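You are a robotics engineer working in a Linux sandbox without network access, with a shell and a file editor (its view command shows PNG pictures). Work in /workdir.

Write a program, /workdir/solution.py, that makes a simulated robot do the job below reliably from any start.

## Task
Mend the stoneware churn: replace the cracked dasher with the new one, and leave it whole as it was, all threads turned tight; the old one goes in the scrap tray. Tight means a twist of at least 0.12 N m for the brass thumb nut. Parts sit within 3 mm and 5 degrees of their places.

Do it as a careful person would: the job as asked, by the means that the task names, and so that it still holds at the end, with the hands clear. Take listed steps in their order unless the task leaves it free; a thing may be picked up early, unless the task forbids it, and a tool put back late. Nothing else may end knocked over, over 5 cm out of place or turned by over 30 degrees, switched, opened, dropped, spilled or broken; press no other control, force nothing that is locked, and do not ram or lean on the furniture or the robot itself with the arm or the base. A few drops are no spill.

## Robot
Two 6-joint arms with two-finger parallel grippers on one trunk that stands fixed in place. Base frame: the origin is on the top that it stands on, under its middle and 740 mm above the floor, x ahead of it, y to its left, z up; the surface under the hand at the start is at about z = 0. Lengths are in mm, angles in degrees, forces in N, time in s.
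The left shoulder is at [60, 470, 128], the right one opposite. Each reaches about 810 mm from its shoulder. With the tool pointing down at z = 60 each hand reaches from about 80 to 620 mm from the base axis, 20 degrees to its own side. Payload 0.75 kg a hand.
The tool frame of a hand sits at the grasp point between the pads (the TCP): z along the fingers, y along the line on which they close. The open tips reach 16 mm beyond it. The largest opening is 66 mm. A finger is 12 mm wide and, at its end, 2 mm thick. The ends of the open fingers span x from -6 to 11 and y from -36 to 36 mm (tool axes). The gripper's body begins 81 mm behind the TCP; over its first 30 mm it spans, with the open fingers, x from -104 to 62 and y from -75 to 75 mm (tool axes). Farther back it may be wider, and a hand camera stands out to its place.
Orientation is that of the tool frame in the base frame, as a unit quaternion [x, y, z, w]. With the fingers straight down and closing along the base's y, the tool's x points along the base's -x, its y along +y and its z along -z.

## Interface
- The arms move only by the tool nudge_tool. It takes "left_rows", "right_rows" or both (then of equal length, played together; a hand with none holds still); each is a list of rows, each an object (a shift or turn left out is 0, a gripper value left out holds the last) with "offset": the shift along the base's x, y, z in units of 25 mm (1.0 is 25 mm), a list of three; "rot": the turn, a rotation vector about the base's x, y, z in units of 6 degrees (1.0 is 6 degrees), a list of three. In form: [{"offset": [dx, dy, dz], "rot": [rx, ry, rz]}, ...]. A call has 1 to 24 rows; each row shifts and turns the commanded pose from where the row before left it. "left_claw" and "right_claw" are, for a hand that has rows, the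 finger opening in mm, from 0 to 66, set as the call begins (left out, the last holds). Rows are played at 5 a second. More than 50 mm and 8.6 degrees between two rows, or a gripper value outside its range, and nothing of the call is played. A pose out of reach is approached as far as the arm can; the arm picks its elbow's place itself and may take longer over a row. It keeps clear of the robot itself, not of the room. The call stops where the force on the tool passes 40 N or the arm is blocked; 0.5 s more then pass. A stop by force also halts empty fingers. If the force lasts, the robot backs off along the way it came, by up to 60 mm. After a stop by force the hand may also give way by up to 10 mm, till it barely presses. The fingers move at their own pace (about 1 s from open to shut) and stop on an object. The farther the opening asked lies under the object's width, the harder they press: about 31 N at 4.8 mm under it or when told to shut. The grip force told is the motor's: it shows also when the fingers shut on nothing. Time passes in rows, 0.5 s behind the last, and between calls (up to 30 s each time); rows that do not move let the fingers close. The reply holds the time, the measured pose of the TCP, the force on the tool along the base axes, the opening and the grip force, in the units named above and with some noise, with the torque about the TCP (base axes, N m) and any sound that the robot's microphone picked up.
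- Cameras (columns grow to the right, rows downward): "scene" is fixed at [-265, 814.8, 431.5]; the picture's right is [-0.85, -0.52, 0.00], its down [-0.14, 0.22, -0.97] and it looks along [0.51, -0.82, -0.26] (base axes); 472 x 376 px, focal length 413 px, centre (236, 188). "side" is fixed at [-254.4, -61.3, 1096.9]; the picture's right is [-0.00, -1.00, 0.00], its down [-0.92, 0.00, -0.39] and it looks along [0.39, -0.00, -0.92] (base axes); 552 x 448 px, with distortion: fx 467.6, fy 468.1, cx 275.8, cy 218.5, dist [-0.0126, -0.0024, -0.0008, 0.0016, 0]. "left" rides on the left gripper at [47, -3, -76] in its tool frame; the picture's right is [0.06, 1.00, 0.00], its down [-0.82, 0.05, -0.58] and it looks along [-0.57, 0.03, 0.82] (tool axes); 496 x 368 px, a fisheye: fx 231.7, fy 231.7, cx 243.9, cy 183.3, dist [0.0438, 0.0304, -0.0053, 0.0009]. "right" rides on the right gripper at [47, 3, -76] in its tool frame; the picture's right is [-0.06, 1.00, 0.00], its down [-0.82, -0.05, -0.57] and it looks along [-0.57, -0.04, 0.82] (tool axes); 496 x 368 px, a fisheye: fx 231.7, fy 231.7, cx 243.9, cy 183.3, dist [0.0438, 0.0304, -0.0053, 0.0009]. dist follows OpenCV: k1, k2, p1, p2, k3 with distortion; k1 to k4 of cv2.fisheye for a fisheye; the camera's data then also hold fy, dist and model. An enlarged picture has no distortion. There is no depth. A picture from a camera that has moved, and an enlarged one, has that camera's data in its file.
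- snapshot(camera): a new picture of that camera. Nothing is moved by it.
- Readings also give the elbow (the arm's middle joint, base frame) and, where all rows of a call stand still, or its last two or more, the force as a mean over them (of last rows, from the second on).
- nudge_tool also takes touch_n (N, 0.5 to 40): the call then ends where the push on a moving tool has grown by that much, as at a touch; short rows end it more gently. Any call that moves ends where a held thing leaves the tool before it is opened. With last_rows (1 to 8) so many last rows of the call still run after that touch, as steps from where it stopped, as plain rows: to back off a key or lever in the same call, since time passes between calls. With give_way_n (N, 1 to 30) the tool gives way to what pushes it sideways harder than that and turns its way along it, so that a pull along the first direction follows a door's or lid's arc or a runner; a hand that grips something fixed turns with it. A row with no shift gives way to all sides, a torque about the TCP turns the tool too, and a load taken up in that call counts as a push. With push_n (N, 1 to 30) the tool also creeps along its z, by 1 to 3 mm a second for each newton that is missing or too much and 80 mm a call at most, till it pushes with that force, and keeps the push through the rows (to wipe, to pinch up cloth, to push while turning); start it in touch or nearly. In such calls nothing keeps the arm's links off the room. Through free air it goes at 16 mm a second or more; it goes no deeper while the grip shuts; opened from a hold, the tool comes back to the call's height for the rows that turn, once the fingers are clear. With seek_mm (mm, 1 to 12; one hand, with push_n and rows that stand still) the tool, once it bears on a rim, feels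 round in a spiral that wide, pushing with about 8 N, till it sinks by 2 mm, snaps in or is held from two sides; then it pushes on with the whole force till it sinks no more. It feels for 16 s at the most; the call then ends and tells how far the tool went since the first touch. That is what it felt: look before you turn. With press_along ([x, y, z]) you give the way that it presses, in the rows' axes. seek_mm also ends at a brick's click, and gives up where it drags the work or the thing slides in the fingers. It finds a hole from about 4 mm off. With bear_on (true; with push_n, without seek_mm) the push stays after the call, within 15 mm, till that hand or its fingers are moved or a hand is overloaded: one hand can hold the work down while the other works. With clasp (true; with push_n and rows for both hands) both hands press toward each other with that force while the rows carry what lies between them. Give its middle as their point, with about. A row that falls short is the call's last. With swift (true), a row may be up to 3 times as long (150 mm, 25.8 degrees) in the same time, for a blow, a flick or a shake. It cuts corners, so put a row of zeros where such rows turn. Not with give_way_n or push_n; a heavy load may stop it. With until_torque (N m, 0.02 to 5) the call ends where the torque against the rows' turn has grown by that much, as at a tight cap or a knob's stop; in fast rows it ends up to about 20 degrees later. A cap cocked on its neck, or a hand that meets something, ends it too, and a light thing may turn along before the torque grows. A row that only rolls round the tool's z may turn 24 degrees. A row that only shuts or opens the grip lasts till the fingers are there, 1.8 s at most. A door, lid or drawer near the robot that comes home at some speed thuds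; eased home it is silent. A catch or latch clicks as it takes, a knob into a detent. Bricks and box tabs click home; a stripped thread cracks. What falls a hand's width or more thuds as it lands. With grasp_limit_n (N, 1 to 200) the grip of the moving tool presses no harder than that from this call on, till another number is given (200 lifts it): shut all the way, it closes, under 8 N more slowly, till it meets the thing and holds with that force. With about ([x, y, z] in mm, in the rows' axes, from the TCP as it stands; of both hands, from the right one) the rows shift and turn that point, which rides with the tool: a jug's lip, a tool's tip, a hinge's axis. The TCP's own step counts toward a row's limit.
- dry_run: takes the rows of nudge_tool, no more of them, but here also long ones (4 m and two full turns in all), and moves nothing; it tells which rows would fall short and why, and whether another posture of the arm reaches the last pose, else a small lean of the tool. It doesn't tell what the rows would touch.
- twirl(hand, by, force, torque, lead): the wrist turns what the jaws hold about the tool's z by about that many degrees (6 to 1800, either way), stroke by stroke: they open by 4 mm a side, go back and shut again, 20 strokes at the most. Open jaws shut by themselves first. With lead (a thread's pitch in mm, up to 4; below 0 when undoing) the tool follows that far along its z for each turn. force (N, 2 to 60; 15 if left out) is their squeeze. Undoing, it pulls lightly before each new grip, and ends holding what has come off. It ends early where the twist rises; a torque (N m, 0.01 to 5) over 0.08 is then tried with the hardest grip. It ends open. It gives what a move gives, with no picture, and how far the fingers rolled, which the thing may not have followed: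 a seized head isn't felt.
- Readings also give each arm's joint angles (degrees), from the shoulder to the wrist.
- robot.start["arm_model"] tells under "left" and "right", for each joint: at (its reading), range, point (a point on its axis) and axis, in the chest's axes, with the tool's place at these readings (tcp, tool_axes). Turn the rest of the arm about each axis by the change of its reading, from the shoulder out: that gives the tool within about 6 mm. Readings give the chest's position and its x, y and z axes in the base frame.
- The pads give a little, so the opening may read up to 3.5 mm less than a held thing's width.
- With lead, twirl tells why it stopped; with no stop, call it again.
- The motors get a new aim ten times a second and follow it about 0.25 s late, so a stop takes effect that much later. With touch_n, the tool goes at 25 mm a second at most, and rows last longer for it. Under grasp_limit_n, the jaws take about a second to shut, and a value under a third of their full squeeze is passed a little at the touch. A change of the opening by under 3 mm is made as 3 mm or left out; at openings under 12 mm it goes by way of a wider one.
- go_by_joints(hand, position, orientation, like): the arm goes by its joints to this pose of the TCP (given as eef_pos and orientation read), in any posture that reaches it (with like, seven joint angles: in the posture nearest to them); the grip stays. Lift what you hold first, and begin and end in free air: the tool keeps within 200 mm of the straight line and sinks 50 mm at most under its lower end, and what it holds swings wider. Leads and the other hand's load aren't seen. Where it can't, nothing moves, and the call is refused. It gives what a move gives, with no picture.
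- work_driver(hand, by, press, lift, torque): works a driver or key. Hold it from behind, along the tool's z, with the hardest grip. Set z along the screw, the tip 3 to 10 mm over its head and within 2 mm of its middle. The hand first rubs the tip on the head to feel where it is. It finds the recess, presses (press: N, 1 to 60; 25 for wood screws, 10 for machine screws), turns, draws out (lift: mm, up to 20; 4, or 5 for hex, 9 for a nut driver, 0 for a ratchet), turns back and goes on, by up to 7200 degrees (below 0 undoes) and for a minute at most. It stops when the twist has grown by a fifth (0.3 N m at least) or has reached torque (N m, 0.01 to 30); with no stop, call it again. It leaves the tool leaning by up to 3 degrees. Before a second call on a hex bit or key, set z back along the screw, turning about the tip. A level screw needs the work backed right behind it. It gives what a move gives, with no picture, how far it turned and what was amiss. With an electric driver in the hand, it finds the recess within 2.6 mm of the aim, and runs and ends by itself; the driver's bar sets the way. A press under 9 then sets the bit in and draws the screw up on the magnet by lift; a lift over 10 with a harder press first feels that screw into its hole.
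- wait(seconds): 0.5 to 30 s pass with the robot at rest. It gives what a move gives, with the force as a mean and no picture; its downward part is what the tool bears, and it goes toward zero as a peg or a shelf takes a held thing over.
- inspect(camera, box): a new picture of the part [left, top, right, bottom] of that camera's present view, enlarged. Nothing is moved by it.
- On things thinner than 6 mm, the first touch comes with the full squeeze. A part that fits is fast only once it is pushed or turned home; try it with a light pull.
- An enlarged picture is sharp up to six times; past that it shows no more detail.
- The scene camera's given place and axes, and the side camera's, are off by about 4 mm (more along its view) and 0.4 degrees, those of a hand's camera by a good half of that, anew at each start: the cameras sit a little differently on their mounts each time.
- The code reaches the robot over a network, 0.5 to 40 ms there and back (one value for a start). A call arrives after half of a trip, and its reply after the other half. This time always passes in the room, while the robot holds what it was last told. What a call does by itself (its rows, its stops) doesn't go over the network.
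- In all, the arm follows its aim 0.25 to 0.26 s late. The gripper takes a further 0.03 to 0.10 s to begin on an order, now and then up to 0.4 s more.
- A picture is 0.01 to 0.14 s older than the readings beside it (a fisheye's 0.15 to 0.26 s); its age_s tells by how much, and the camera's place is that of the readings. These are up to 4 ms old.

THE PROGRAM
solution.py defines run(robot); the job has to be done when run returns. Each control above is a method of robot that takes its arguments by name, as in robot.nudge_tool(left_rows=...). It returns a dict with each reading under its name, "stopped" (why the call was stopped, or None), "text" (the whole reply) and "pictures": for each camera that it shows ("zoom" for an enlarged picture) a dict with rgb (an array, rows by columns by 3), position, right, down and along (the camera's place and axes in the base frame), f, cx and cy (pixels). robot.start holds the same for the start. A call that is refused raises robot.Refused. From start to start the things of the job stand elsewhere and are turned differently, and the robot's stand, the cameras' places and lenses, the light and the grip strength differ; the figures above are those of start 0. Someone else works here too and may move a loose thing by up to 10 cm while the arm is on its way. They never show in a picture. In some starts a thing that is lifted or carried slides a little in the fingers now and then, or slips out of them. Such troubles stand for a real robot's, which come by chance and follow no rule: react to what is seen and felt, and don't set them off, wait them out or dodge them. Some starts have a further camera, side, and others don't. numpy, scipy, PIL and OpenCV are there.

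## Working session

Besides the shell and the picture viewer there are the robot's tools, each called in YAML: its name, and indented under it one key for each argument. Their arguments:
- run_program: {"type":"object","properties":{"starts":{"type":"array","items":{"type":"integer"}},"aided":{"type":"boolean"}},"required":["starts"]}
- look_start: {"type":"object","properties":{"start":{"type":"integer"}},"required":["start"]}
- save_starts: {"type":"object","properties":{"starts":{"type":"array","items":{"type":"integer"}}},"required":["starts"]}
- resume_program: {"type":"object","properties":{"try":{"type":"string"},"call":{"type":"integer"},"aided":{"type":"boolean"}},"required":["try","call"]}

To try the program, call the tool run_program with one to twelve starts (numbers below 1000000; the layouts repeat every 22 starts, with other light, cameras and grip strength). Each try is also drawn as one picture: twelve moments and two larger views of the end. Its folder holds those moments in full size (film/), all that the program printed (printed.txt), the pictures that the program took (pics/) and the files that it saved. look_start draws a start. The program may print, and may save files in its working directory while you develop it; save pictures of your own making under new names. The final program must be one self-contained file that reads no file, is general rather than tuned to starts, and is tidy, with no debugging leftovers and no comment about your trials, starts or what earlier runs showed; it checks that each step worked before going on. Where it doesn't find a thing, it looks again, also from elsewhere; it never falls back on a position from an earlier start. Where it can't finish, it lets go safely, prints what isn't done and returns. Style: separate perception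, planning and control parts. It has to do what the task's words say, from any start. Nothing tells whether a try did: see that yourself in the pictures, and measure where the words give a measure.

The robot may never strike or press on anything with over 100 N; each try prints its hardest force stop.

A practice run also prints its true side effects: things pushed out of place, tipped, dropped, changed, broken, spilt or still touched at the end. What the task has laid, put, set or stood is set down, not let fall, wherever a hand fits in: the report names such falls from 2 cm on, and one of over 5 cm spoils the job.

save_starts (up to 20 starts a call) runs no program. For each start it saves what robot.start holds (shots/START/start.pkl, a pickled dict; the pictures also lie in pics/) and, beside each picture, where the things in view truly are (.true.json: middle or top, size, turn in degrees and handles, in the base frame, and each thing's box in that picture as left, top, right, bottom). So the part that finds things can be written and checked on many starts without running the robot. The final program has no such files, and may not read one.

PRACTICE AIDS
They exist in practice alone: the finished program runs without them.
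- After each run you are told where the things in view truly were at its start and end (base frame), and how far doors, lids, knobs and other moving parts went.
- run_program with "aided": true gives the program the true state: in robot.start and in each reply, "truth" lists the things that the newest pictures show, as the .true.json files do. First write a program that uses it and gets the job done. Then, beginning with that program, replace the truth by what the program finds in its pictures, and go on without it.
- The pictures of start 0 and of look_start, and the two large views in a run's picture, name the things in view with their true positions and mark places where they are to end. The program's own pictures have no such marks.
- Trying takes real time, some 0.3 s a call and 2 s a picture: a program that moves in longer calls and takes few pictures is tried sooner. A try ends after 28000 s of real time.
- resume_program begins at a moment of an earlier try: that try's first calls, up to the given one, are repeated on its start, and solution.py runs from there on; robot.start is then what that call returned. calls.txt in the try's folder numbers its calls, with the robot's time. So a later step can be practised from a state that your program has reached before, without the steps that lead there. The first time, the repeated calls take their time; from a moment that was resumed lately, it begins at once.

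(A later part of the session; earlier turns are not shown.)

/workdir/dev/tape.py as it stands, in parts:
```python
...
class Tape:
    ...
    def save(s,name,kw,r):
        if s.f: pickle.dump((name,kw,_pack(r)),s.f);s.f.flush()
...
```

run_program:
  starts: [120,121,122,123,124,125,126,127,128,129,130,133]

```text
start 120: the program ran to its end; ended at 788 s after 545 calls; force stops 0; side effects: none; picture: runs/085_start120/film.png
truly, at the start (base frame, mm): stoneware churn middle [212.0, 85.0, 77.0], turned -149.0 degrees; new dasher middle [6.0, -188.0, 56.0], turned -19.0 degrees; wooden churn lid middle [212.0, 85.0, 114.0], turned -149.0 degrees; red churn crank middle [189.0, 71.0, 149.0], turned -149.0 degrees; brass thumb nut middle [212.0, 85.0, 148.0], turned -149.0 degrees; crock scrap top [221.0, -164.0, 4.0], turned -113.0 degrees; scrap tray middle [221.0, -164.0, 18.0], turned -113.0 degrees; leaflet middle [520.0, 45.0, 133.0], turned -84.0 degrees
truly, at the end (base frame, mm): stoneware churn middle [206.0, 96.0, 77.0], turned -150.0 degrees; new dasher middle [207.0, 96.0, 86.0], turned 32.0 degrees; wooden churn lid middle [207.0, 96.0, 114.0], turned -150.0 degrees; red churn crank middle [184.0, 82.0, 149.0], turned -149.0 degrees; brass thumb nut middle [206.0, 96.0, 148.0], turned -41.0 degrees; cracked dasher middle [219.0, -168.0, 60.0], turned -156.0 degrees; crock scrap top [221.0, -164.0, 4.0], turned -113.0 degrees; scrap tray middle [221.0, -164.0, 18.0], turned -113.0 degrees
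Setback: the hand was stopped.
Setback: the fingers don't hold the new dasher.
Setback: the hand was stopped.
The churn is mended.

start 121: the program ran to its end; ended at 661 s after 486 calls; force stops 0; side effects: none; picture: runs/085_start121/film.png
truly, at the start (base frame, mm): stoneware churn middle [203.0, 184.0, 77.0], turned -138.0 degrees; new dasher middle [39.0, -206.0, 56.0], turned -22.0 degrees; wooden churn lid middle [203.0, 184.0, 114.0], turned -138.0 degrees; red churn crank middle [183.0, 166.0, 149.0], turned -138.0 degrees; brass thumb nut middle [203.0, 184.0, 148.0], turned -138.0 degrees; crock scrap top [262.0, -236.0, 4.0], turned -98.0 degrees; leaflet middle [448.0, 124.0, 133.0], turned -92.0 degrees; scrap tray middle [262.0, -236.0, 18.0], turned -98.0 degrees
truly, at the end (base frame, mm): stoneware churn middle [200.0, 187.0, 77.0], turned -140.0 degrees; new dasher middle [199.0, 187.0, 86.0], turned 41.0 degrees; wooden churn lid middle [198.0, 186.0, 114.0], turned -139.0 degrees; red churn crank middle [179.0, 169.0, 149.0], turned -140.0 degrees; brass thumb nut middle [200.0, 187.0, 148.0], turned -63.0 degrees; cracked dasher middle [260.0, -236.0, 60.0], turned 127.0 degrees; crock scrap top [262.0, -236.0, 4.0], turned -98.0 degrees; scrap tray middle [262.0, -236.0, 18.0], turned -98.0 degrees; leaflet middle [448.0, 124.0, 133.0], turned -92.0 degrees
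The churn is mended.

start 122: the program ran to its end; ended at 702 s after 574 calls; force stops 0; side effects: none; picture: runs/085_start122/film.png
truly, at the start (base frame, mm): stoneware churn middle [179.0, -38.0, 77.0], turned 142.0 degrees; new dasher middle [295.0, 268.0, 56.0], turned 80.0 degrees; wooden churn lid middle [179.0, -38.0, 114.0], turned 142.0 degrees; red churn crank middle [158.0, -22.0, 149.0], turned 142.0 degrees; brass thumb nut middle [179.0, -38.0, 148.0], turned 142.0 degrees; crock scrap top [133.0, 265.0, 4.0], turned 98.0 degrees; scrap tray middle [133.0, 265.0, 18.0], turned 98.0 degrees
truly, at the end (base frame, mm): stoneware churn middle [173.0, -41.0, 77.0], turned 146.0 degrees; new dasher middle [173.0, -41.0, 86.0], turned -33.0 degrees; wooden churn lid middle [173.0, -41.0, 114.0], turned 150.0 degrees; red churn crank middle [151.0, -26.0, 149.0], turned 147.0 degrees; brass thumb nut middle [173.0, -41.0, 148.0], turned -116.0 degrees; cracked dasher middle [133.0, 263.0, 60.0], turned 143.0 degrees; crock scrap top [133.0, 265.0, 4.0], turned 98.0 degrees; scrap tray middle [133.0, 265.0, 18.0], turned 98.0 degrees
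Setback: the new dasher didn't go down to its seat.
The churn is mended.

start 123: the program ran to its end; ended at 715 s after 573 calls; force stops 0; side effects: none; picture: runs/085_start123/film.png
truly, at the start (base frame, mm): stoneware churn middle [226.0, 117.0, 77.0], turned -101.0 degrees; new dasher middle [64.0, -241.0, 56.0], turned 55.0 degrees; wooden churn lid middle [226.0, 117.0, 114.0], turned -101.0 degrees; red churn crank middle [220.0, 91.0, 149.0], turned -101.0 degrees; brass thumb nut middle [226.0, 117.0, 148.0], turned -101.0 degrees; crock scrap top [245.0, -234.0, 4.0], turned -75.0 degrees; leaflet middle [502.0, 22.0, 133.0], turned -102.0 degrees; scrap tray middle [245.0, -234.0, 18.0], turned -75.0 degrees
truly, at the end (base frame, mm): stoneware churn middle [222.0, 118.0, 77.0], turned -104.0 degrees; new dasher middle [223.0, 118.0, 86.0], turned 80.0 degrees; wooden churn lid middle [222.0, 118.0, 114.0], turned -104.0 degrees; red churn crank middle [217.0, 93.0, 149.0], turned -102.0 degrees; brass thumb nut middle [222.0, 118.0, 148.0], turned -76.0 degrees; cracked dasher middle [245.0, -234.0, 60.0], turned -120.0 degrees; crock scrap top [245.0, -234.0, 4.0], turned -75.0 degrees; scrap tray middle [245.0, -234.0, 18.0], turned -75.0 degrees
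The churn is mended.

start 124: the program ran to its end; ended at 688 s after 554 calls; force stops 0; side effects: none; picture: runs/085_start124/film.png
truly, at the start (base frame, mm): stoneware churn middle [216.0, 124.0, 77.0], turned -147.0 degrees; new dasher middle [38.0, -234.0, 56.0], turned -42.0 degrees; wooden churn lid middle [216.0, 124.0, 114.0], turned -147.0 degrees; red churn crank middle [194.0, 109.0, 149.0], turned -147.0 degrees; brass thumb nut middle [216.0, 124.0, 148.0], turned -147.0 degrees; crock scrap top [236.0, -184.0, 4.0], turned -120.0 degrees; leaflet middle [506.0, 88.0, 133.0], turned -90.0 degrees; scrap tray middle [236.0, -184.0, 18.0], turned -120.0 degrees
truly, at the end (base frame, mm): stoneware churn middle [215.0, 125.0, 77.0], turned -147.0 degrees; new dasher middle [215.0, 125.0, 86.0], turned 35.0 degrees; wooden churn lid middle [216.0, 125.0, 114.0], turned -148.0 degrees; red churn crank middle [193.0, 111.0, 149.0], turned -148.0 degrees; brass thumb nut middle [215.0, 125.0, 148.0], turned -53.0 degrees; cracked dasher middle [237.0, -183.0, 60.0], turned -165.0 degrees; crock scrap top [236.0, -184.0, 4.0], turned -120.0 degrees; scrap tray middle [236.0, -184.0, 18.0], turned -120.0 degrees
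The churn is mended.

start 125: the program ran to its end; ended at 722 s after 521 calls; force stops 0; side effects: none; picture: runs/085_start125/film.png
truly, at the start (base frame, mm): stoneware churn middle [197.0, -111.0, 77.0], turned 103.0 degrees; new dasher middle [114.0, 80.0, 56.0], turned 82.0 degrees; wooden churn lid middle [197.0, -111.0, 114.0], turned 103.0 degrees; red churn crank middle [191.0, -85.0, 149.0], turned 103.0 degrees; brass thumb nut middle [197.0, -111.0, 148.0], turned 103.0 degrees; crock scrap top [68.0, 248.0, 4.0], turned 83.0 degrees; scrap tray middle [68.0, 248.0, 18.0], turned 83.0 degrees
truly, at the end (base frame, mm): stoneware churn middle [194.0, -114.0, 77.0], turned 104.0 degrees; new dasher middle [194.0, -114.0, 86.0], turned 105.0 degrees; wooden churn lid middle [194.0, -115.0, 114.0], turned 104.0 degrees; red churn crank middle [187.0, -89.0, 149.0], turned 105.0 degrees; brass thumb nut middle [194.0, -114.0, 148.0], turned -177.0 degrees; cracked dasher middle [68.0, 250.0, 60.0], turned 39.0 degrees; crock scrap top [68.0, 248.0, 4.0], turned 83.0 degrees
Setback: the fingers don't hold the crank.
Setback: the old dasher has moved.
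The churn is mended.

start 126: the program ran to its end; ended at 689 s after 488 calls; force stops 0; side effects: none; picture: runs/085_start126/film.png
truly, at the start (base frame, mm): stoneware churn middle [74.0, 211.0, 77.0], turned -73.0 degrees; new dasher middle [149.0, -47.0, 56.0], turned -150.0 degrees; wooden churn lid middle [74.0, 211.0, 114.0], turned -73.0 degrees; red churn crank middle [82.0, 186.0, 149.0], turned -73.0 degrees; brass thumb nut middle [74.0, 211.0, 148.0], turned -73.0 degrees; crock scrap top [225.0, -264.0, 4.0], turned -124.0 degrees; leaflet middle [402.0, 174.0, 133.0], turned -77.0 degrees; scrap tray middle [225.0, -264.0, 18.0], turned -124.0 degrees
truly, at the end (base frame, mm): stoneware churn middle [68.0, 218.0, 77.0], turned -78.0 degrees; new dasher middle [68.0, 218.0, 86.0], turned 105.0 degrees; wooden churn lid middle [67.0, 218.0, 114.0], turned -78.0 degrees; red churn crank middle [74.0, 193.0, 149.0], turned -77.0 degrees; brass thumb nut middle [68.0, 218.0, 148.0], turned 7.0 degrees; cracked dasher middle [228.0, -262.0, 60.0], turned -80.0 degrees; crock scrap top [225.0, -264.0, 4.0], turned -124.0 degrees; leaflet middle [402.0, 174.0, 133.0], turned -77.0 degrees; scrap tray middle [225.0, -264.0, 18.0], turned -124.0 degrees
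Setback: the hand was stopped on its way.
The churn is mended.

start 127: the program ran to its end; ended at 718 s after 518 calls; force stops 0; side effects: none; picture: runs/085_start127/film.png
truly, at the start (base frame, mm): stoneware churn middle [106.0, -166.0, 77.0], turned 97.0 degrees; new dasher middle [135.0, 20.0, 56.0], turned -43.0 degrees; wooden churn lid middle [106.0, -166.0, 114.0], turned 97.0 degrees; red churn crank middle [102.0, -139.0, 149.0], turned 97.0 degrees; brass thumb nut middle [106.0, -166.0, 148.0], turned 97.0 degrees; crock scrap top [86.0, 235.0, 4.0], turned 89.0 degrees; scrap tray middle [86.0, 235.0, 18.0], turned 89.0 degrees
truly, at the end (base frame, mm): stoneware churn middle [106.0, -166.0, 77.0], turned 97.0 degrees; new dasher middle [106.0, -167.0, 86.0], turned -84.0 degrees; wooden churn lid middle [107.0, -167.0, 114.0], turned 97.0 degrees; red churn crank middle [102.0, -140.0, 149.0], turned 96.0 degrees; brass thumb nut middle [106.0, -166.0, 148.0], turned -161.0 degrees; cracked dasher middle [87.0, 229.0, 60.0], turned 44.0 degrees; crock scrap top [86.0, 235.0, 4.0], turned 89.0 degrees
Setback: the new dasher has moved.
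The churn is mended.

start 128: the program ran to its end; ended at 619 s after 486 calls; force stops 0; side effects: none; picture: runs/085_start128/film.png
truly, at the start (base frame, mm): stoneware churn middle [178.0, -57.0, 77.0], turned 120.0 degrees; new dasher middle [219.0, 287.0, 56.0], turned -21.0 degrees; wooden churn lid middle [178.0, -57.0, 114.0], turned 120.0 degrees; red churn crank middle [165.0, -34.0, 149.0], turned 120.0 degrees; brass thumb nut middle [178.0, -57.0, 148.0], turned 120.0 degrees; crock scrap top [45.0, 232.0, 4.0], turned 101.0 degrees; scrap tray middle [45.0, 232.0, 18.0], turned 101.0 degrees
truly, at the end (base frame, mm): stoneware churn middle [177.0, -59.0, 77.0], turned 120.0 degrees; new dasher middle [177.0, -59.0, 86.0], turned -59.0 degrees; wooden churn lid middle [178.0, -60.0, 114.0], turned 118.0 degrees; red churn crank middle [164.0, -37.0, 149.0], turned 119.0 degrees; brass thumb nut middle [177.0, -59.0, 148.0], turned -160.0 degrees; cracked dasher middle [43.0, 231.0, 60.0], turned 116.0 degrees
The churn is mended.

start 129: the program ran to its end; ended at 620 s after 475 calls; force stops 0; side effects: none; picture: runs/085_start129/film.png
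truly, at the start (base frame, mm): stoneware churn middle [193.0, -173.0, 77.0], turned 55.0 degrees; new dasher middle [301.0, 118.0, 56.0], turned 26.0 degrees; wooden churn lid middle [193.0, -173.0, 114.0], turned 55.0 degrees; red churn crank middle [208.0, -151.0, 149.0], turned 55.0 degrees; brass thumb nut middle [193.0, -173.0, 148.0], turned 55.0 degrees; crock scrap top [96.0, 246.0, 4.0], turned 60.0 degrees; scrap tray middle [96.0, 246.0, 18.0], turned 60.0 degrees
truly, at the end (base frame, mm): stoneware churn middle [194.0, -179.0, 77.0], turned 52.0 degrees; new dasher middle [194.0, -178.0, 86.0], turned 51.0 degrees; wooden churn lid middle [194.0, -178.0, 114.0], turned 50.0 degrees; red churn crank middle [210.0, -158.0, 149.0], turned 50.0 degrees; brass thumb nut middle [194.0, -179.0, 148.0], turned 84.0 degrees; cracked dasher middle [89.0, 237.0, 60.0], turned 14.0 degrees; crock scrap top [96.0, 245.0, 4.0], turned 60.0 degrees; scrap tray middle [96.0, 245.0, 18.0], turned 60.0 degrees
Setback: the tray has moved.
The churn is mended.

start 130: the program ran to its end; ended at 628 s after 500 calls; force stops 0; side effects: none; picture: runs/085_start130/film.png
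truly, at the start (base frame, mm): stoneware churn middle [177.0, 88.0, 77.0], turned -106.0 degrees; new dasher middle [148.0, -96.0, 56.0], turned 167.0 degrees; wooden churn lid middle [177.0, 88.0, 114.0], turned -106.0 degrees; red churn crank middle [170.0, 63.0, 149.0], turned -106.0 degrees; brass thumb nut middle [177.0, 88.0, 148.0], turned -106.0 degrees; crock scrap top [203.0, -277.0, 4.0], turned -95.0 degrees; leaflet middle [412.0, -11.0, 133.0], turned -91.0 degrees; scrap tray middle [203.0, -277.0, 18.0], turned -95.0 degrees
truly, at the end (base frame, mm): stoneware churn middle [178.0, 90.0, 77.0], turned -105.0 degrees; new dasher middle [178.0, 90.0, 86.0], turned -103.0 degrees; wooden churn lid middle [177.0, 91.0, 114.0], turned -110.0 degrees; red churn crank middle [172.0, 65.0, 149.0], turned -105.0 degrees; brass thumb nut middle [178.0, 90.0, 148.0], turned -23.0 degrees; cracked dasher middle [207.0, -274.0, 60.0], turned -125.0 degrees; crock scrap top [203.0, -277.0, 4.0], turned -95.0 degrees; scrap tray middle [203.0, -277.0, 18.0], turned -95.0 degrees
The churn is mended.

start 133: the program ran to its end; ended at 598 s after 436 calls; force stops 0; side effects: none; picture: runs/085_start133/film.png
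truly, at the start (base frame, mm): stoneware churn middle [214.0, 99.0, 77.0], turned -96.0 degrees; new dasher middle [37.0, -135.0, 56.0], turned 46.0 degrees; wooden churn lid middle [214.0, 99.0, 114.0], turned -96.0 degrees; red churn crank middle [211.0, 73.0, 149.0], turned -96.0 degrees; brass thumb nut middle [214.0, 99.0, 148.0], turned -96.0 degrees; crock scrap top [227.0, -172.0, 4.0], turned -85.0 degrees; leaflet middle [534.0, 63.0, 133.0], turned -94.0 degrees; scrap tray middle [227.0, -172.0, 18.0], turned -85.0 degrees
truly, at the end (base frame, mm): stoneware churn middle [217.0, 103.0, 77.0], turned -93.0 degrees; new dasher middle [217.0, 103.0, 86.0], turned 87.0 degrees; wooden churn lid middle [217.0, 103.0, 114.0], turned -94.0 degrees; red churn crank middle [215.0, 77.0, 149.0], turned -94.0 degrees; brass thumb nut middle [217.0, 103.0, 148.0], turned -23.0 degrees; cracked dasher middle [219.0, -177.0, 60.0], turned -101.0 degrees; crock scrap top [227.0, -172.0, 4.0], turned -85.0 degrees; scrap tray middle [227.0, -172.0, 18.0], turned -85.0 degrees
The churn is mended.
```

View /workdir/runs/085_start120/film.png

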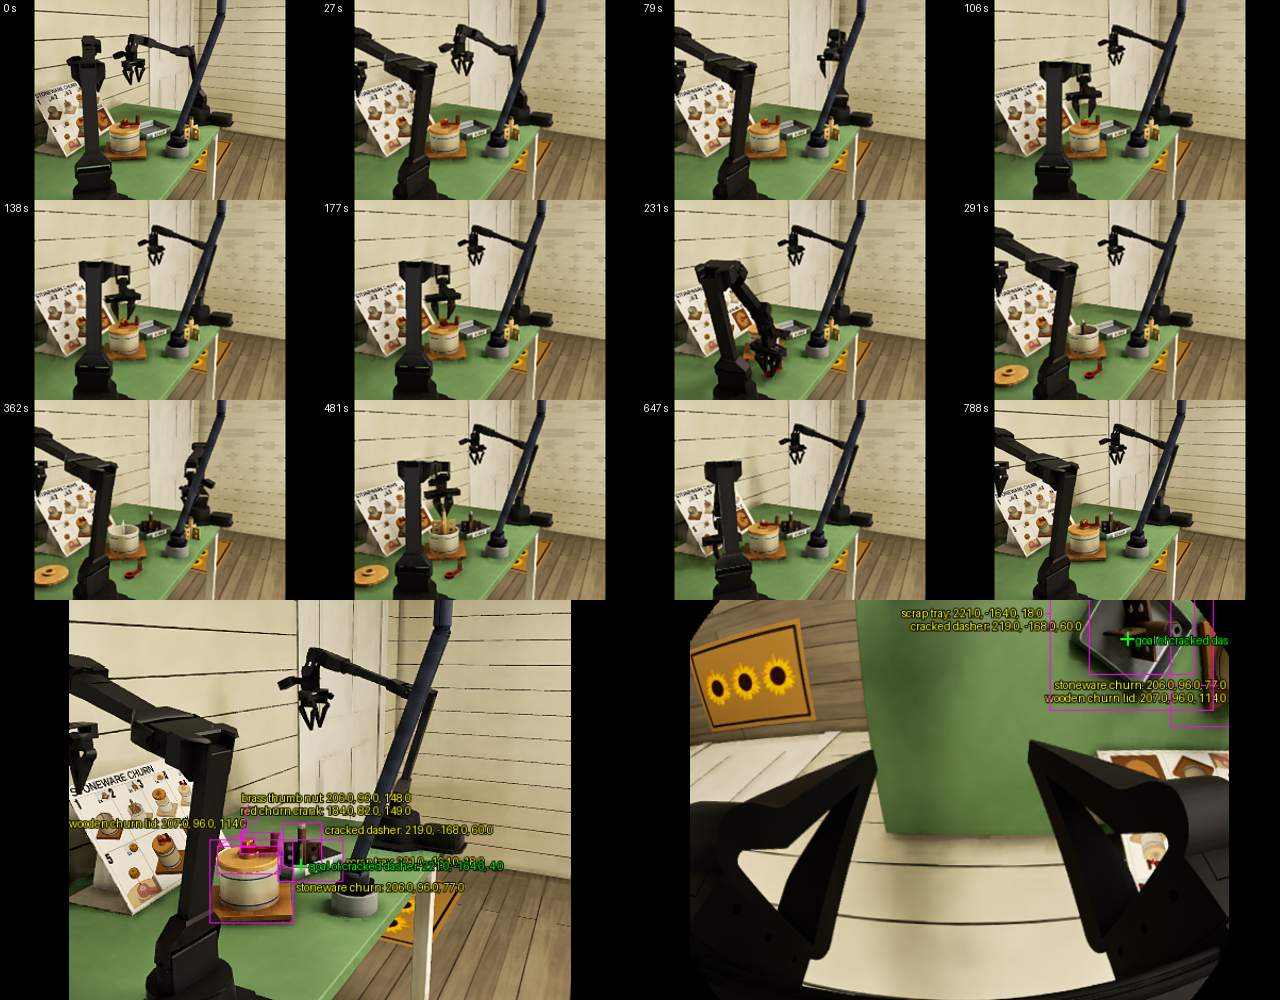

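View /workdir/runs/085_start129/film.png

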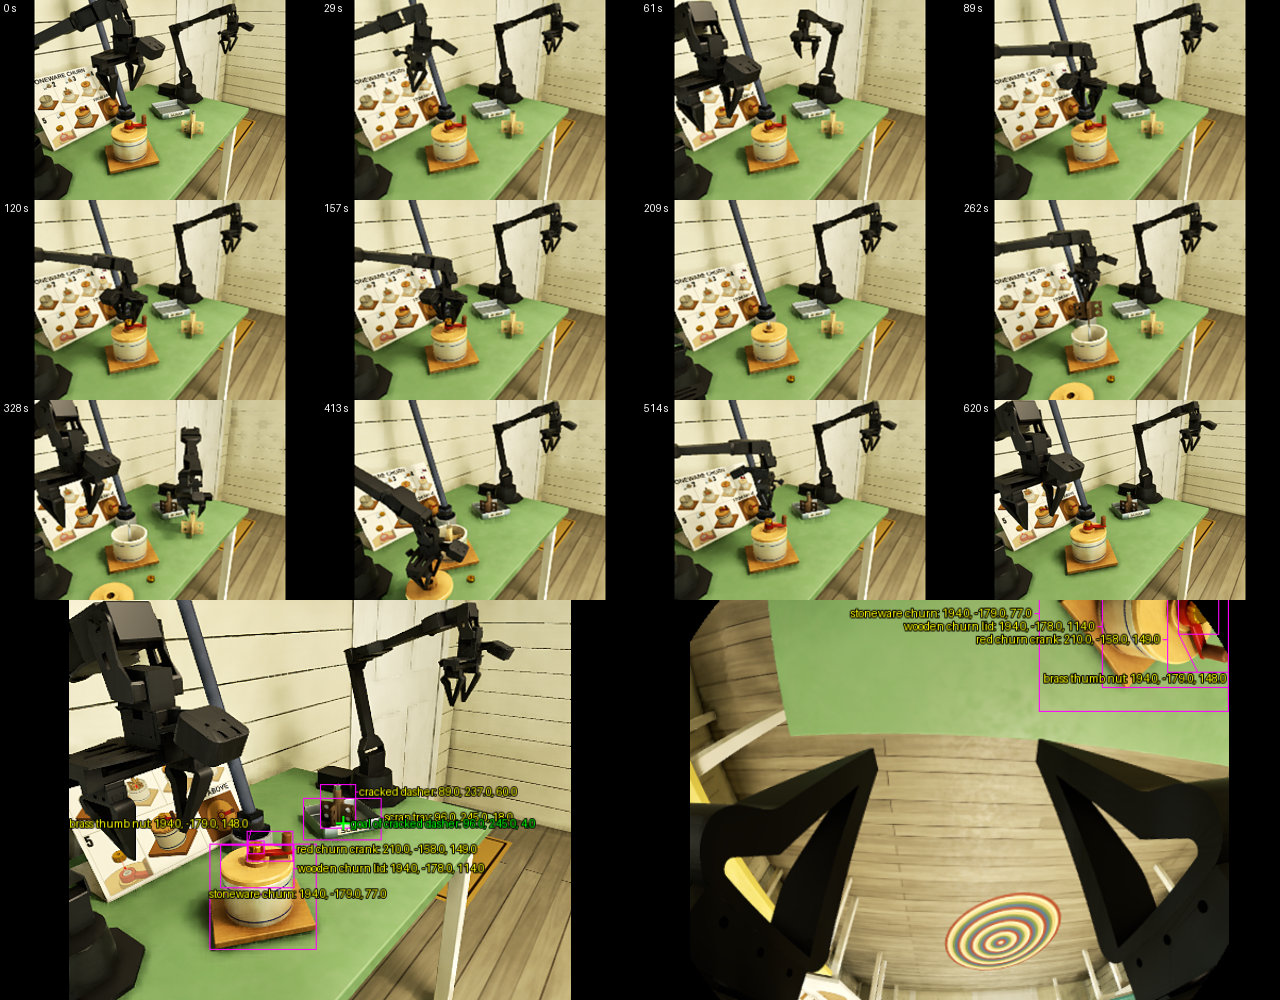

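```bash
cd /workdir; cmp solution.py runs/085_start120/solution.py && echo same; for r in 120 122 125 126 127 129; do echo == $r; grep -n go_by runs/085_start$r/calls.txt | tr '\n' ';'; echo; done; ls runs/085_start120/pics | wc -l; ls runs/085_start120/pics | sed -n 1,12p; cat tools/sheet.py
```

```text
same
== 120
1:1 0.8 s go_by_joints;3:3 5.2 s go_by_joints;140:140 250.4 s go_by_joints;223:223 350.4 s go_by_joints;341:341 506.4 s go_by_joints;539:539 772.7 s go_by_joints;
== 122
1:1 0.8 s go_by_joints;3:3 4.7 s go_by_joints;554:554 675.6 s go_by_joints;
== 125
1:1 0.8 s go_by_joints;3:3 6.0 s go_by_joints;114:114 214.5 s go_by_joints;501:501 702.1 s go_by_joints;
== 126
1:1 0.8 s go_by_joints;3:3 2.9 s go_by_joints;145:145 254.6 s go_by_joints;468:468 670.2 s go_by_joints;
== 127
1:1 0.8 s go_by_joints;3:3 2.9 s go_by_joints;498:498 695.2 s go_by_joints;
== 129
1:1 0.8 s go_by_joints;3:3 2.9 s go_by_joints;469:469 614.5 s go_by_joints;
244
000_left.json
000_left.png
000_right.json
000_right.png
000_scene.json
000_scene.png
000_side.json
000_side.png
008_left.json
008_left.png
010_left.json
010_left.png
import sys,glob,os
from PIL import Image,ImageDraw
run=sys.argv[1]; a,b=int(sys.argv[2]),int(sys.argv[3])
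fs=[f for f in sorted(glob.glob(f'/workdir/runs/{run}*/pics/*.png')) if a<=int(os.path.basename(f)[:3])<=b]
W,H=320,240;n=5
im=Image.new('RGB',(W*n,H*((len(fs)+n-1)//n)))
for k,f in enumerate(fs):
    p=Image.open(f).convert('RGB');p.thumbnail((W,H));im.paste(p,(W*(k%n),H*(k//n)))
    ImageDraw.Draw(im).text((W*(k%n)+3,H*(k//n)+3),os.path.basename(f),fill=(255,0,255))
im.save(sys.argv[4] if len(sys.argv)>4 else '/workdir/view/a.png')
```

```bash
cd /workdir; python - <<'EOF'
import glob,os
from PIL import Image,ImageDraw
W,H=300,224;rows=[('120',140),('120',223),('120',341),('125',114),('126',145)]
im=Image.new('RGB',(W*6,H*len(rows)))
for r,(s,n) in enumerate(rows):
    fs=sorted(glob.glob(f'runs/085_start{s}/pics/*.png'));k=lambda f:int(os.path.basename(f)[:3])
    sel=[f for f in fs if k(f)<n][-2:]+[f for f in fs if k(f)>n][:4]
    for c,f in enumerate(sel):
        p=Image.open(f).convert('RGB');p.thumbnail((W,H));im.paste(p,(W*c,H*r));ImageDraw.Draw(im).text((W*c+3,H*r+3),s+' '+os.path.basename(f),fill=(255,0,255))
im.save('view/a.png')
EOF
cmp solution.py dev/plain_v12.py && echo final
```

```text
final
```

View /workdir/view/a.png

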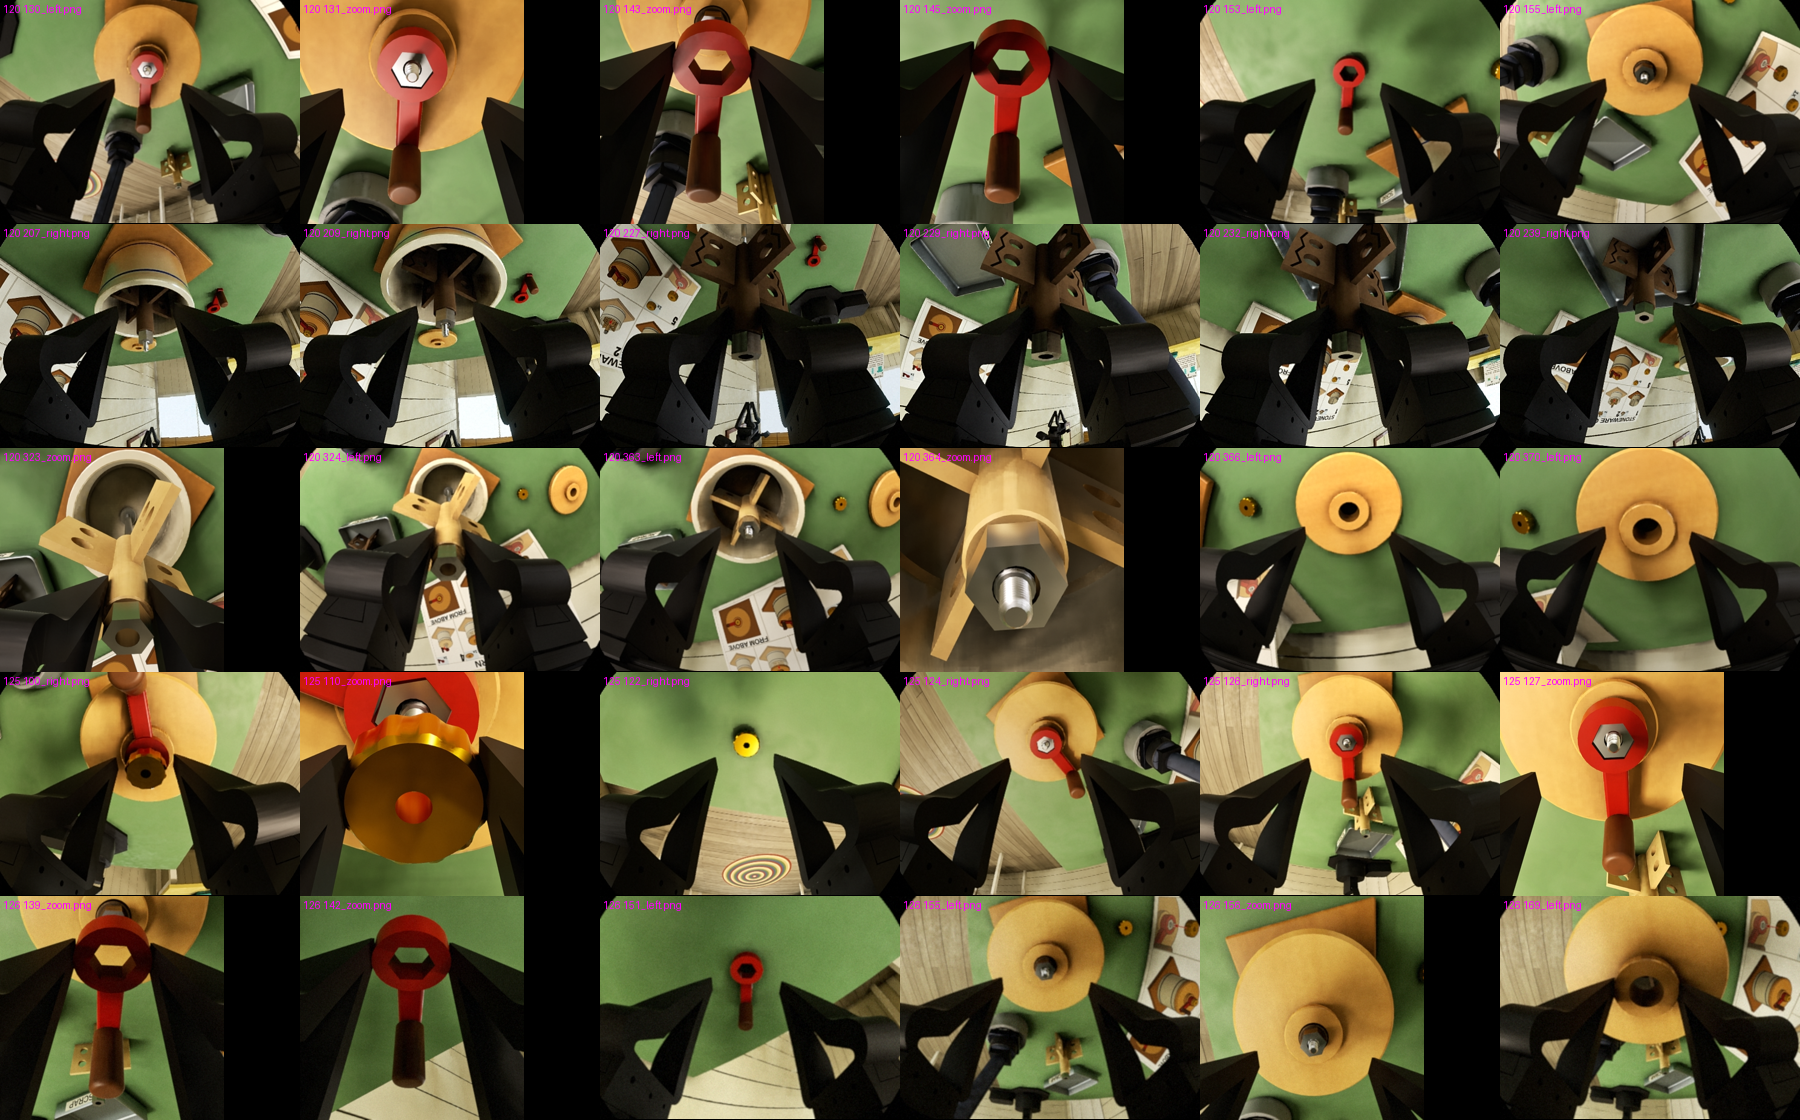

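```bash
cd /workdir; sed -n 126,160p runs/085_start120/calls.txt | tr '\n' ';'; echo; ls runs/085_start120/pics/*.png | xargs -n1 basename | awk -F_ '$1>=120 && $1<=175' | tr '\n' ' '; echo; echo; sed -n 132,170p runs/085_start126/calls.txt | tr '\n' ';'; echo;  ls runs/085_start126/pics/*.png | xargs -n1 basename | awk -F_ '$1>=125 && $1<=175' | tr '\n' ' '; echo; cat runs/085_start120/printed.txt; ls -la runs | tail -16
```

```text
126 236.7 s nudge_tool;127 236.7 s snapshot;128 240.8 s nudge_tool;129 240.9 s snapshot;130 241.0 s inspect;131 242.0 s nudge_tool;132 242.7 s nudge_tool;133 243.5 s nudge_tool;134 244.2 s nudge_tool;135 245.8 s nudge_tool;136 246.6 s nudge_tool;137 247.3 s nudge_tool;138 248.1 s nudge_tool;139 249.7 s nudge_tool;140 250.4 s go_by_joints;141 251.6 s nudge_tool;142 252.3 s nudge_tool;143 253.3 s nudge_tool;144 254.1 s nudge_tool;145 255.4 s nudge_tool;146 255.5 s snapshot;147 258.5 s inspect;148 260.7 s nudge_tool;149 260.8 s snapshot;150 261.0 s inspect;151 262.0 s nudge_tool;152 262.8 s nudge_tool;153 263.5 s nudge_tool;154 264.3 s nudge_tool;155 265.8 s nudge_tool;156 266.6 s nudge_tool;157 267.4 s nudge_tool;158 268.1 s nudge_tool;159 268.9 s nudge_tool;160 269.6 s nudge_tool;
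125_left.png 128_left.png 130_left.png 131_zoom.png 143_zoom.png 145_zoom.png 153_left.png 155_left.png 156_zoom.png 173_left.png 174_zoom.png 

132 236.3 s nudge_tool;133 237.1 s nudge_tool;134 238.6 s nudge_tool;135 239.3 s nudge_tool;136 240.1 s nudge_tool;137 240.8 s nudge_tool;138 241.5 s nudge_tool;139 242.2 s nudge_tool;140 243.0 s nudge_tool;141 243.7 s nudge_tool;142 243.7 s snapshot;143 250.5 s nudge_tool;144 253.9 s nudge_tool;145 254.6 s go_by_joints;146 255.7 s nudge_tool;147 256.7 s nudge_tool;148 257.6 s nudge_tool;149 258.3 s nudge_tool;150 261.4 s nudge_tool;151 261.4 s snapshot;152 263.8 s nudge_tool;153 263.8 s snapshot;154 267.4 s nudge_tool;155 267.4 s snapshot;156 272.9 s nudge_tool;157 273.6 s nudge_tool;158 273.6 s snapshot;159 277.1 s nudge_tool;160 277.1 s snapshot;161 309.5 s nudge_tool;162 309.5 s snapshot;163 310.6 s nudge_tool;164 311.3 s nudge_tool;165 312.1 s nudge_tool;166 312.8 s nudge_tool;167 314.3 s nudge_tool;168 315.1 s nudge_tool;169 315.8 s nudge_tool;170 316.5 s nudge_tool;
125_left.png 126_zoom.png 139_zoom.png 142_zoom.png 151_left.png 155_left.png 156_zoom.png 169_left.png 
Setback: the hand was stopped.
Setback: the fingers don't hold the new dasher.
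Setback: the hand was stopped.
The churn is mended.
drwxr-xr-x   4 agent agent 4096 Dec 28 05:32 084_start109
drwxr-xr-x   4 agent agent 4096 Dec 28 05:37 084_start111
drwxr-xr-x   4 agent agent 4096 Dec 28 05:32 084_start112
drwxr-xr-x   4 agent agent 4096 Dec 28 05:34 084_start117
drwxr-xr-x   4 agent agent 4096 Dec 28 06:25 085_start120
drwxr-xr-x   4 agent agent 4096 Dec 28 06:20 085_start121
drwxr-xr-x   4 agent agent 4096 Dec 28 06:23 085_start122
drwxr-xr-x   4 agent agent 4096 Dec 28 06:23 085_start123
drwxr-xr-x   4 agent agent 4096 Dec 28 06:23 085_start124
drwxr-xr-x   4 agent agent 4096 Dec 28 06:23 085_start125
drwxr-xr-x   4 agent agent 4096 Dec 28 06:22 085_start126
drwxr-xr-x   4 agent agent 4096 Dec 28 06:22 085_start127
drwxr-xr-x   4 agent agent 4096 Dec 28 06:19 085_start128
drwxr-xr-x   4 agent agent 4096 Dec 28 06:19 085_start129
drwxr-xr-x   4 agent agent 4096 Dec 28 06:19 085_start130
drwxr-xr-x   4 agent agent 4096 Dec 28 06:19 085_start133
```

```bash
cd /workdir; ls -la --time-style=full-iso runs/085_start120 runs/085_start120/film | cut -c30-; ls -la --time-style=full-iso runs/085_start120/pics | awk '{print substr($7,1,5)}' | sort | uniq -c; for d in runs/085_start1*; do echo $d "$(tail -1 $d/calls.txt)" calls_pics=$(grep -c -E 'snapshot|inspect' $d/calls.txt) files=$(ls $d/pics/*.png | grep -v /000_ | wc -l) last=$(ls $d/pics | tail -1); done; for d in runs/083_start11[0-2]; do echo $d "$(tail -1 $d/calls.txt)" calls_pics=$(grep -c -E 'snapshot|inspect' $d/calls.txt) files=$(ls $d/pics/*.png | grep -v /000_ | wc -l) last=$(ls $d/pics | tail -1); done; cat runs/085_start120/pics/143_zoom.json
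```

```text
 4096 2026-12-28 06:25:56.408282021 +0000 .
 4096 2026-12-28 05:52:10.856372986 +0000 ..
12133 1970-01-01 00:00:00.000000000 +0000 calls.txt
 4096 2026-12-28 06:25:56.288282026 +0000 film
74509 1970-01-01 00:00:00.000000000 +0000 film.png
12288 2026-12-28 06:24:39.478242420 +0000 pics
  131 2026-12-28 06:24:46.728285150 +0000 printed.txt
13638 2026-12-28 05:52:03.738314742 +0000 solution.py



96 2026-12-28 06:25:56.288282026 +0000 .
96 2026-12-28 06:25:56.408282021 +0000 ..
09 1970-01-01 00:00:00.000000000 +0000 00_0s.png
57 1970-01-01 00:00:00.000000000 +0000 01_27s.png
75 1970-01-01 00:00:00.000000000 +0000 02_79s.png
53 1970-01-01 00:00:00.000000000 +0000 03_106s.png
68 1970-01-01 00:00:00.000000000 +0000 04_138s.png
45 1970-01-01 00:00:00.000000000 +0000 05_177s.png
62 1970-01-01 00:00:00.000000000 +0000 06_231s.png
48 1970-01-01 00:00:00.000000000 +0000 07_291s.png
94 1970-01-01 00:00:00.000000000 +0000 08_362s.png
96 1970-01-01 00:00:00.000000000 +0000 09_481s.png
46 1970-01-01 00:00:00.000000000 +0000 10_647s.png
18 1970-01-01 00:00:00.000000000 +0000 11_788s.png
      1 
    244 00:00
      1 06:24
      1 06:25
runs/085_start120 545 788.1 s nudge_tool calls_pics=118 files=118 last=590_zoom.png
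runs/085_start121 486 661.3 s nudge_tool calls_pics=108 files=108 last=529_zoom.png
runs/085_start122 574 701.6 s nudge_tool calls_pics=106 files=106 last=618_zoom.png
runs/085_start123 573 715.3 s nudge_tool calls_pics=112 files=112 last=617_zoom.png
runs/085_start124 554 688.2 s nudge_tool calls_pics=112 files=112 last=598_zoom.png
runs/085_start125 521 722.0 s nudge_tool calls_pics=113 files=113 last=566_zoom.png
runs/085_start126 488 689.1 s nudge_tool calls_pics=106 files=106 last=531_zoom.png
runs/085_start127 518 717.9 s nudge_tool calls_pics=114 files=114 last=564_zoom.png
runs/085_start128 486 619.3 s nudge_tool calls_pics=99 files=99 last=528_zoom.png
runs/085_start129 475 620.3 s nudge_tool calls_pics=107 files=107 last=518_zoom.png
runs/085_start130 500 628.3 s nudge_tool calls_pics=103 files=103 last=543_zoom.png
runs/085_start133 436 597.9 s nudge_tool calls_pics=95 files=95 last=477_zoom.png
runs/083_start110 447 583.1 s nudge_tool calls_pics=99 files=99 last=489_zoom.png
runs/083_start111 496 633.1 s nudge_tool calls_pics=112 files=112 last=539_zoom.png
runs/083_start112 656 884.2 s nudge_tool calls_pics=137 files=137 last=704_zoom.png
{"position": [245.0, 114.3, 270.2], "right": [0.6327, -0.7744, -0.0005], "down": [-0.6346, -0.519, 0.5726], "along": [-0.4437, -0.362, -0.8199], "f": 495.9, "cx": 245.2, "cy": 207.0, "age_s": 0.235}
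```

```bash
cd /workdir; python - <<'EOF'
import glob,os
from PIL import Image,ImageDraw
W,H=300,224;rows=[('120',140),('120',223),('120',341),('125',114),('126',145)]
im=Image.new('RGB',(W*6,H*len(rows)))
for r,(s,n) in enumerate(rows):
    fs=[f for f in sorted(glob.glob(f'runs/085_start{s}/pics/*.png')) if '/000_' not in f]
    calls=[int(l.split()[0]) for l in open(f'runs/085_start{s}/calls.txt') if 'snapshot' in l or 'inspect' in l]
    P=list(zip(calls,fs));sel=[p for p in P if p[0]<n][-1:]+[p for p in P if p[0]>n][:5]
    for c,(k,f) in enumerate(sel):
        p=Image.open(f).convert('RGB');p.thumbnail((W,H));im.paste(p,(W*c,H*r));ImageDraw.Draw(im).text((W*c+3,H*r+3),f'{s} call {k} (stop {n})',fill=(255,0,255))
im.save('view/a.png')
EOF
```

```text
(no output)
```

View /workdir/view/a.png

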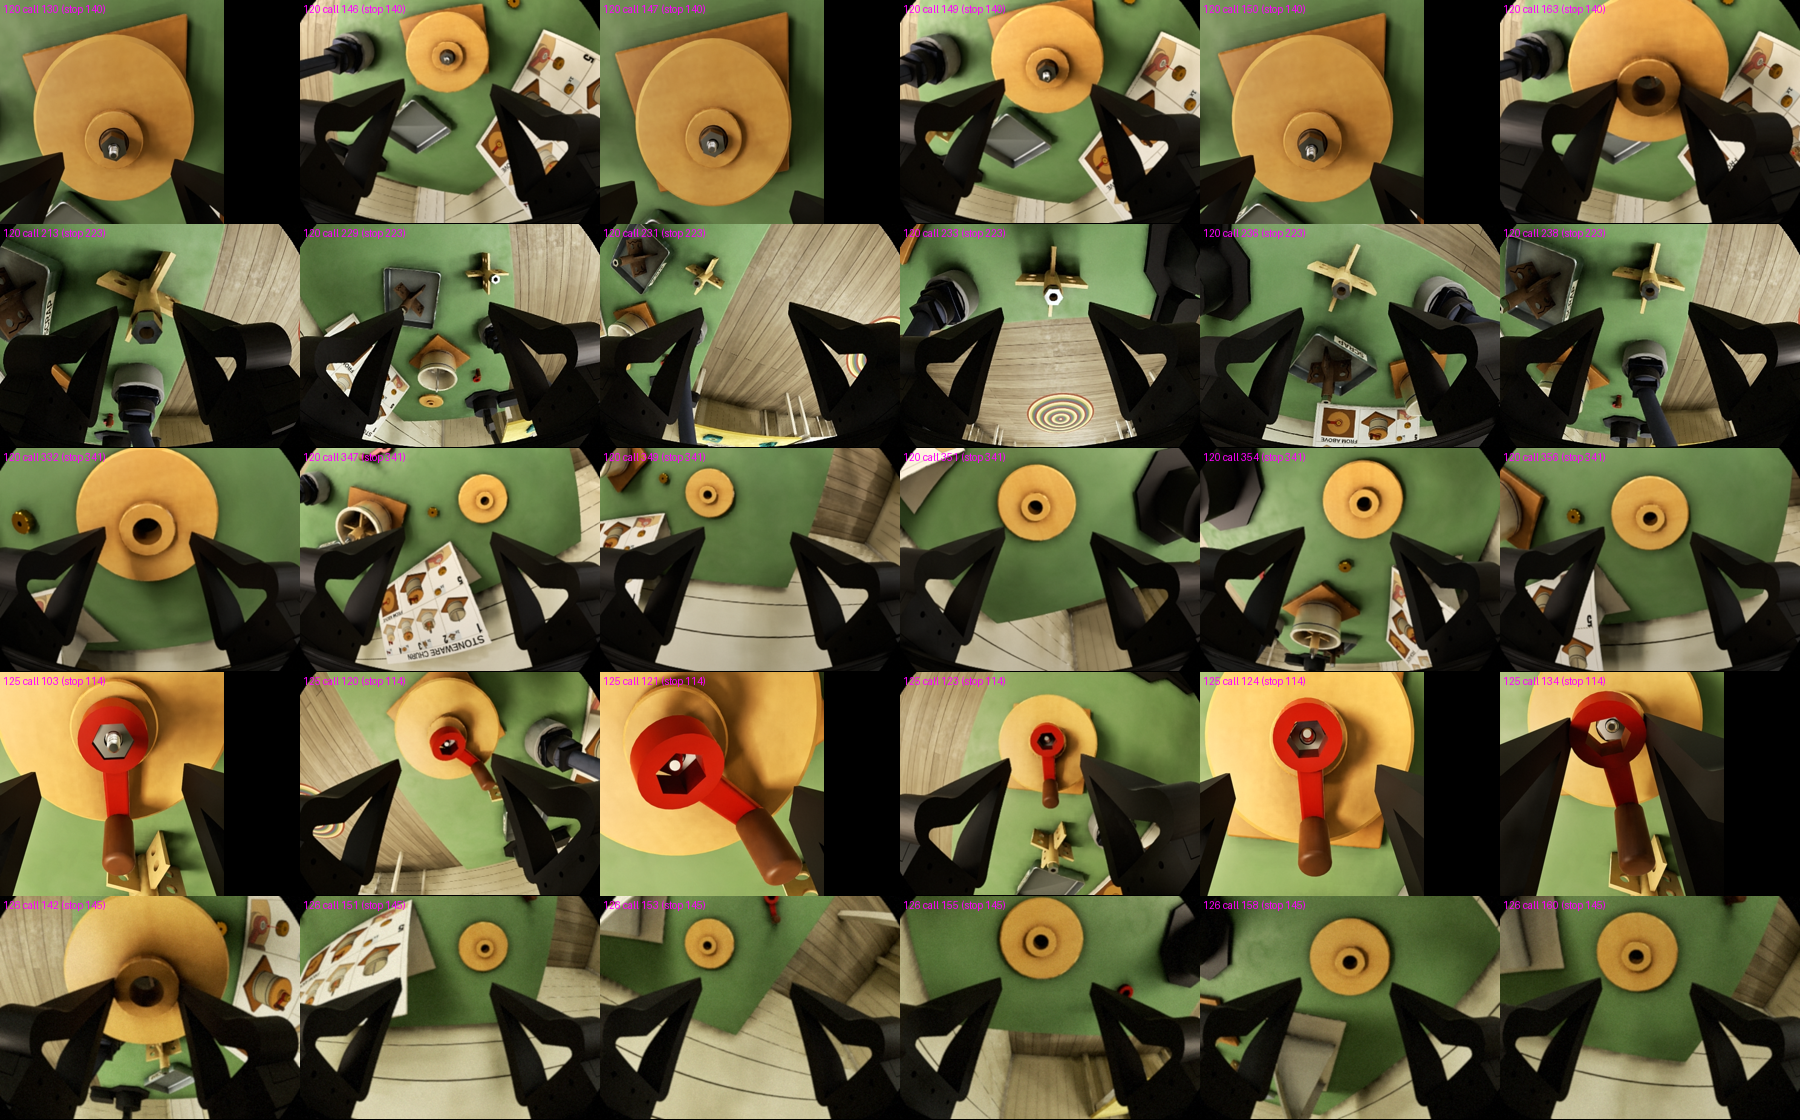

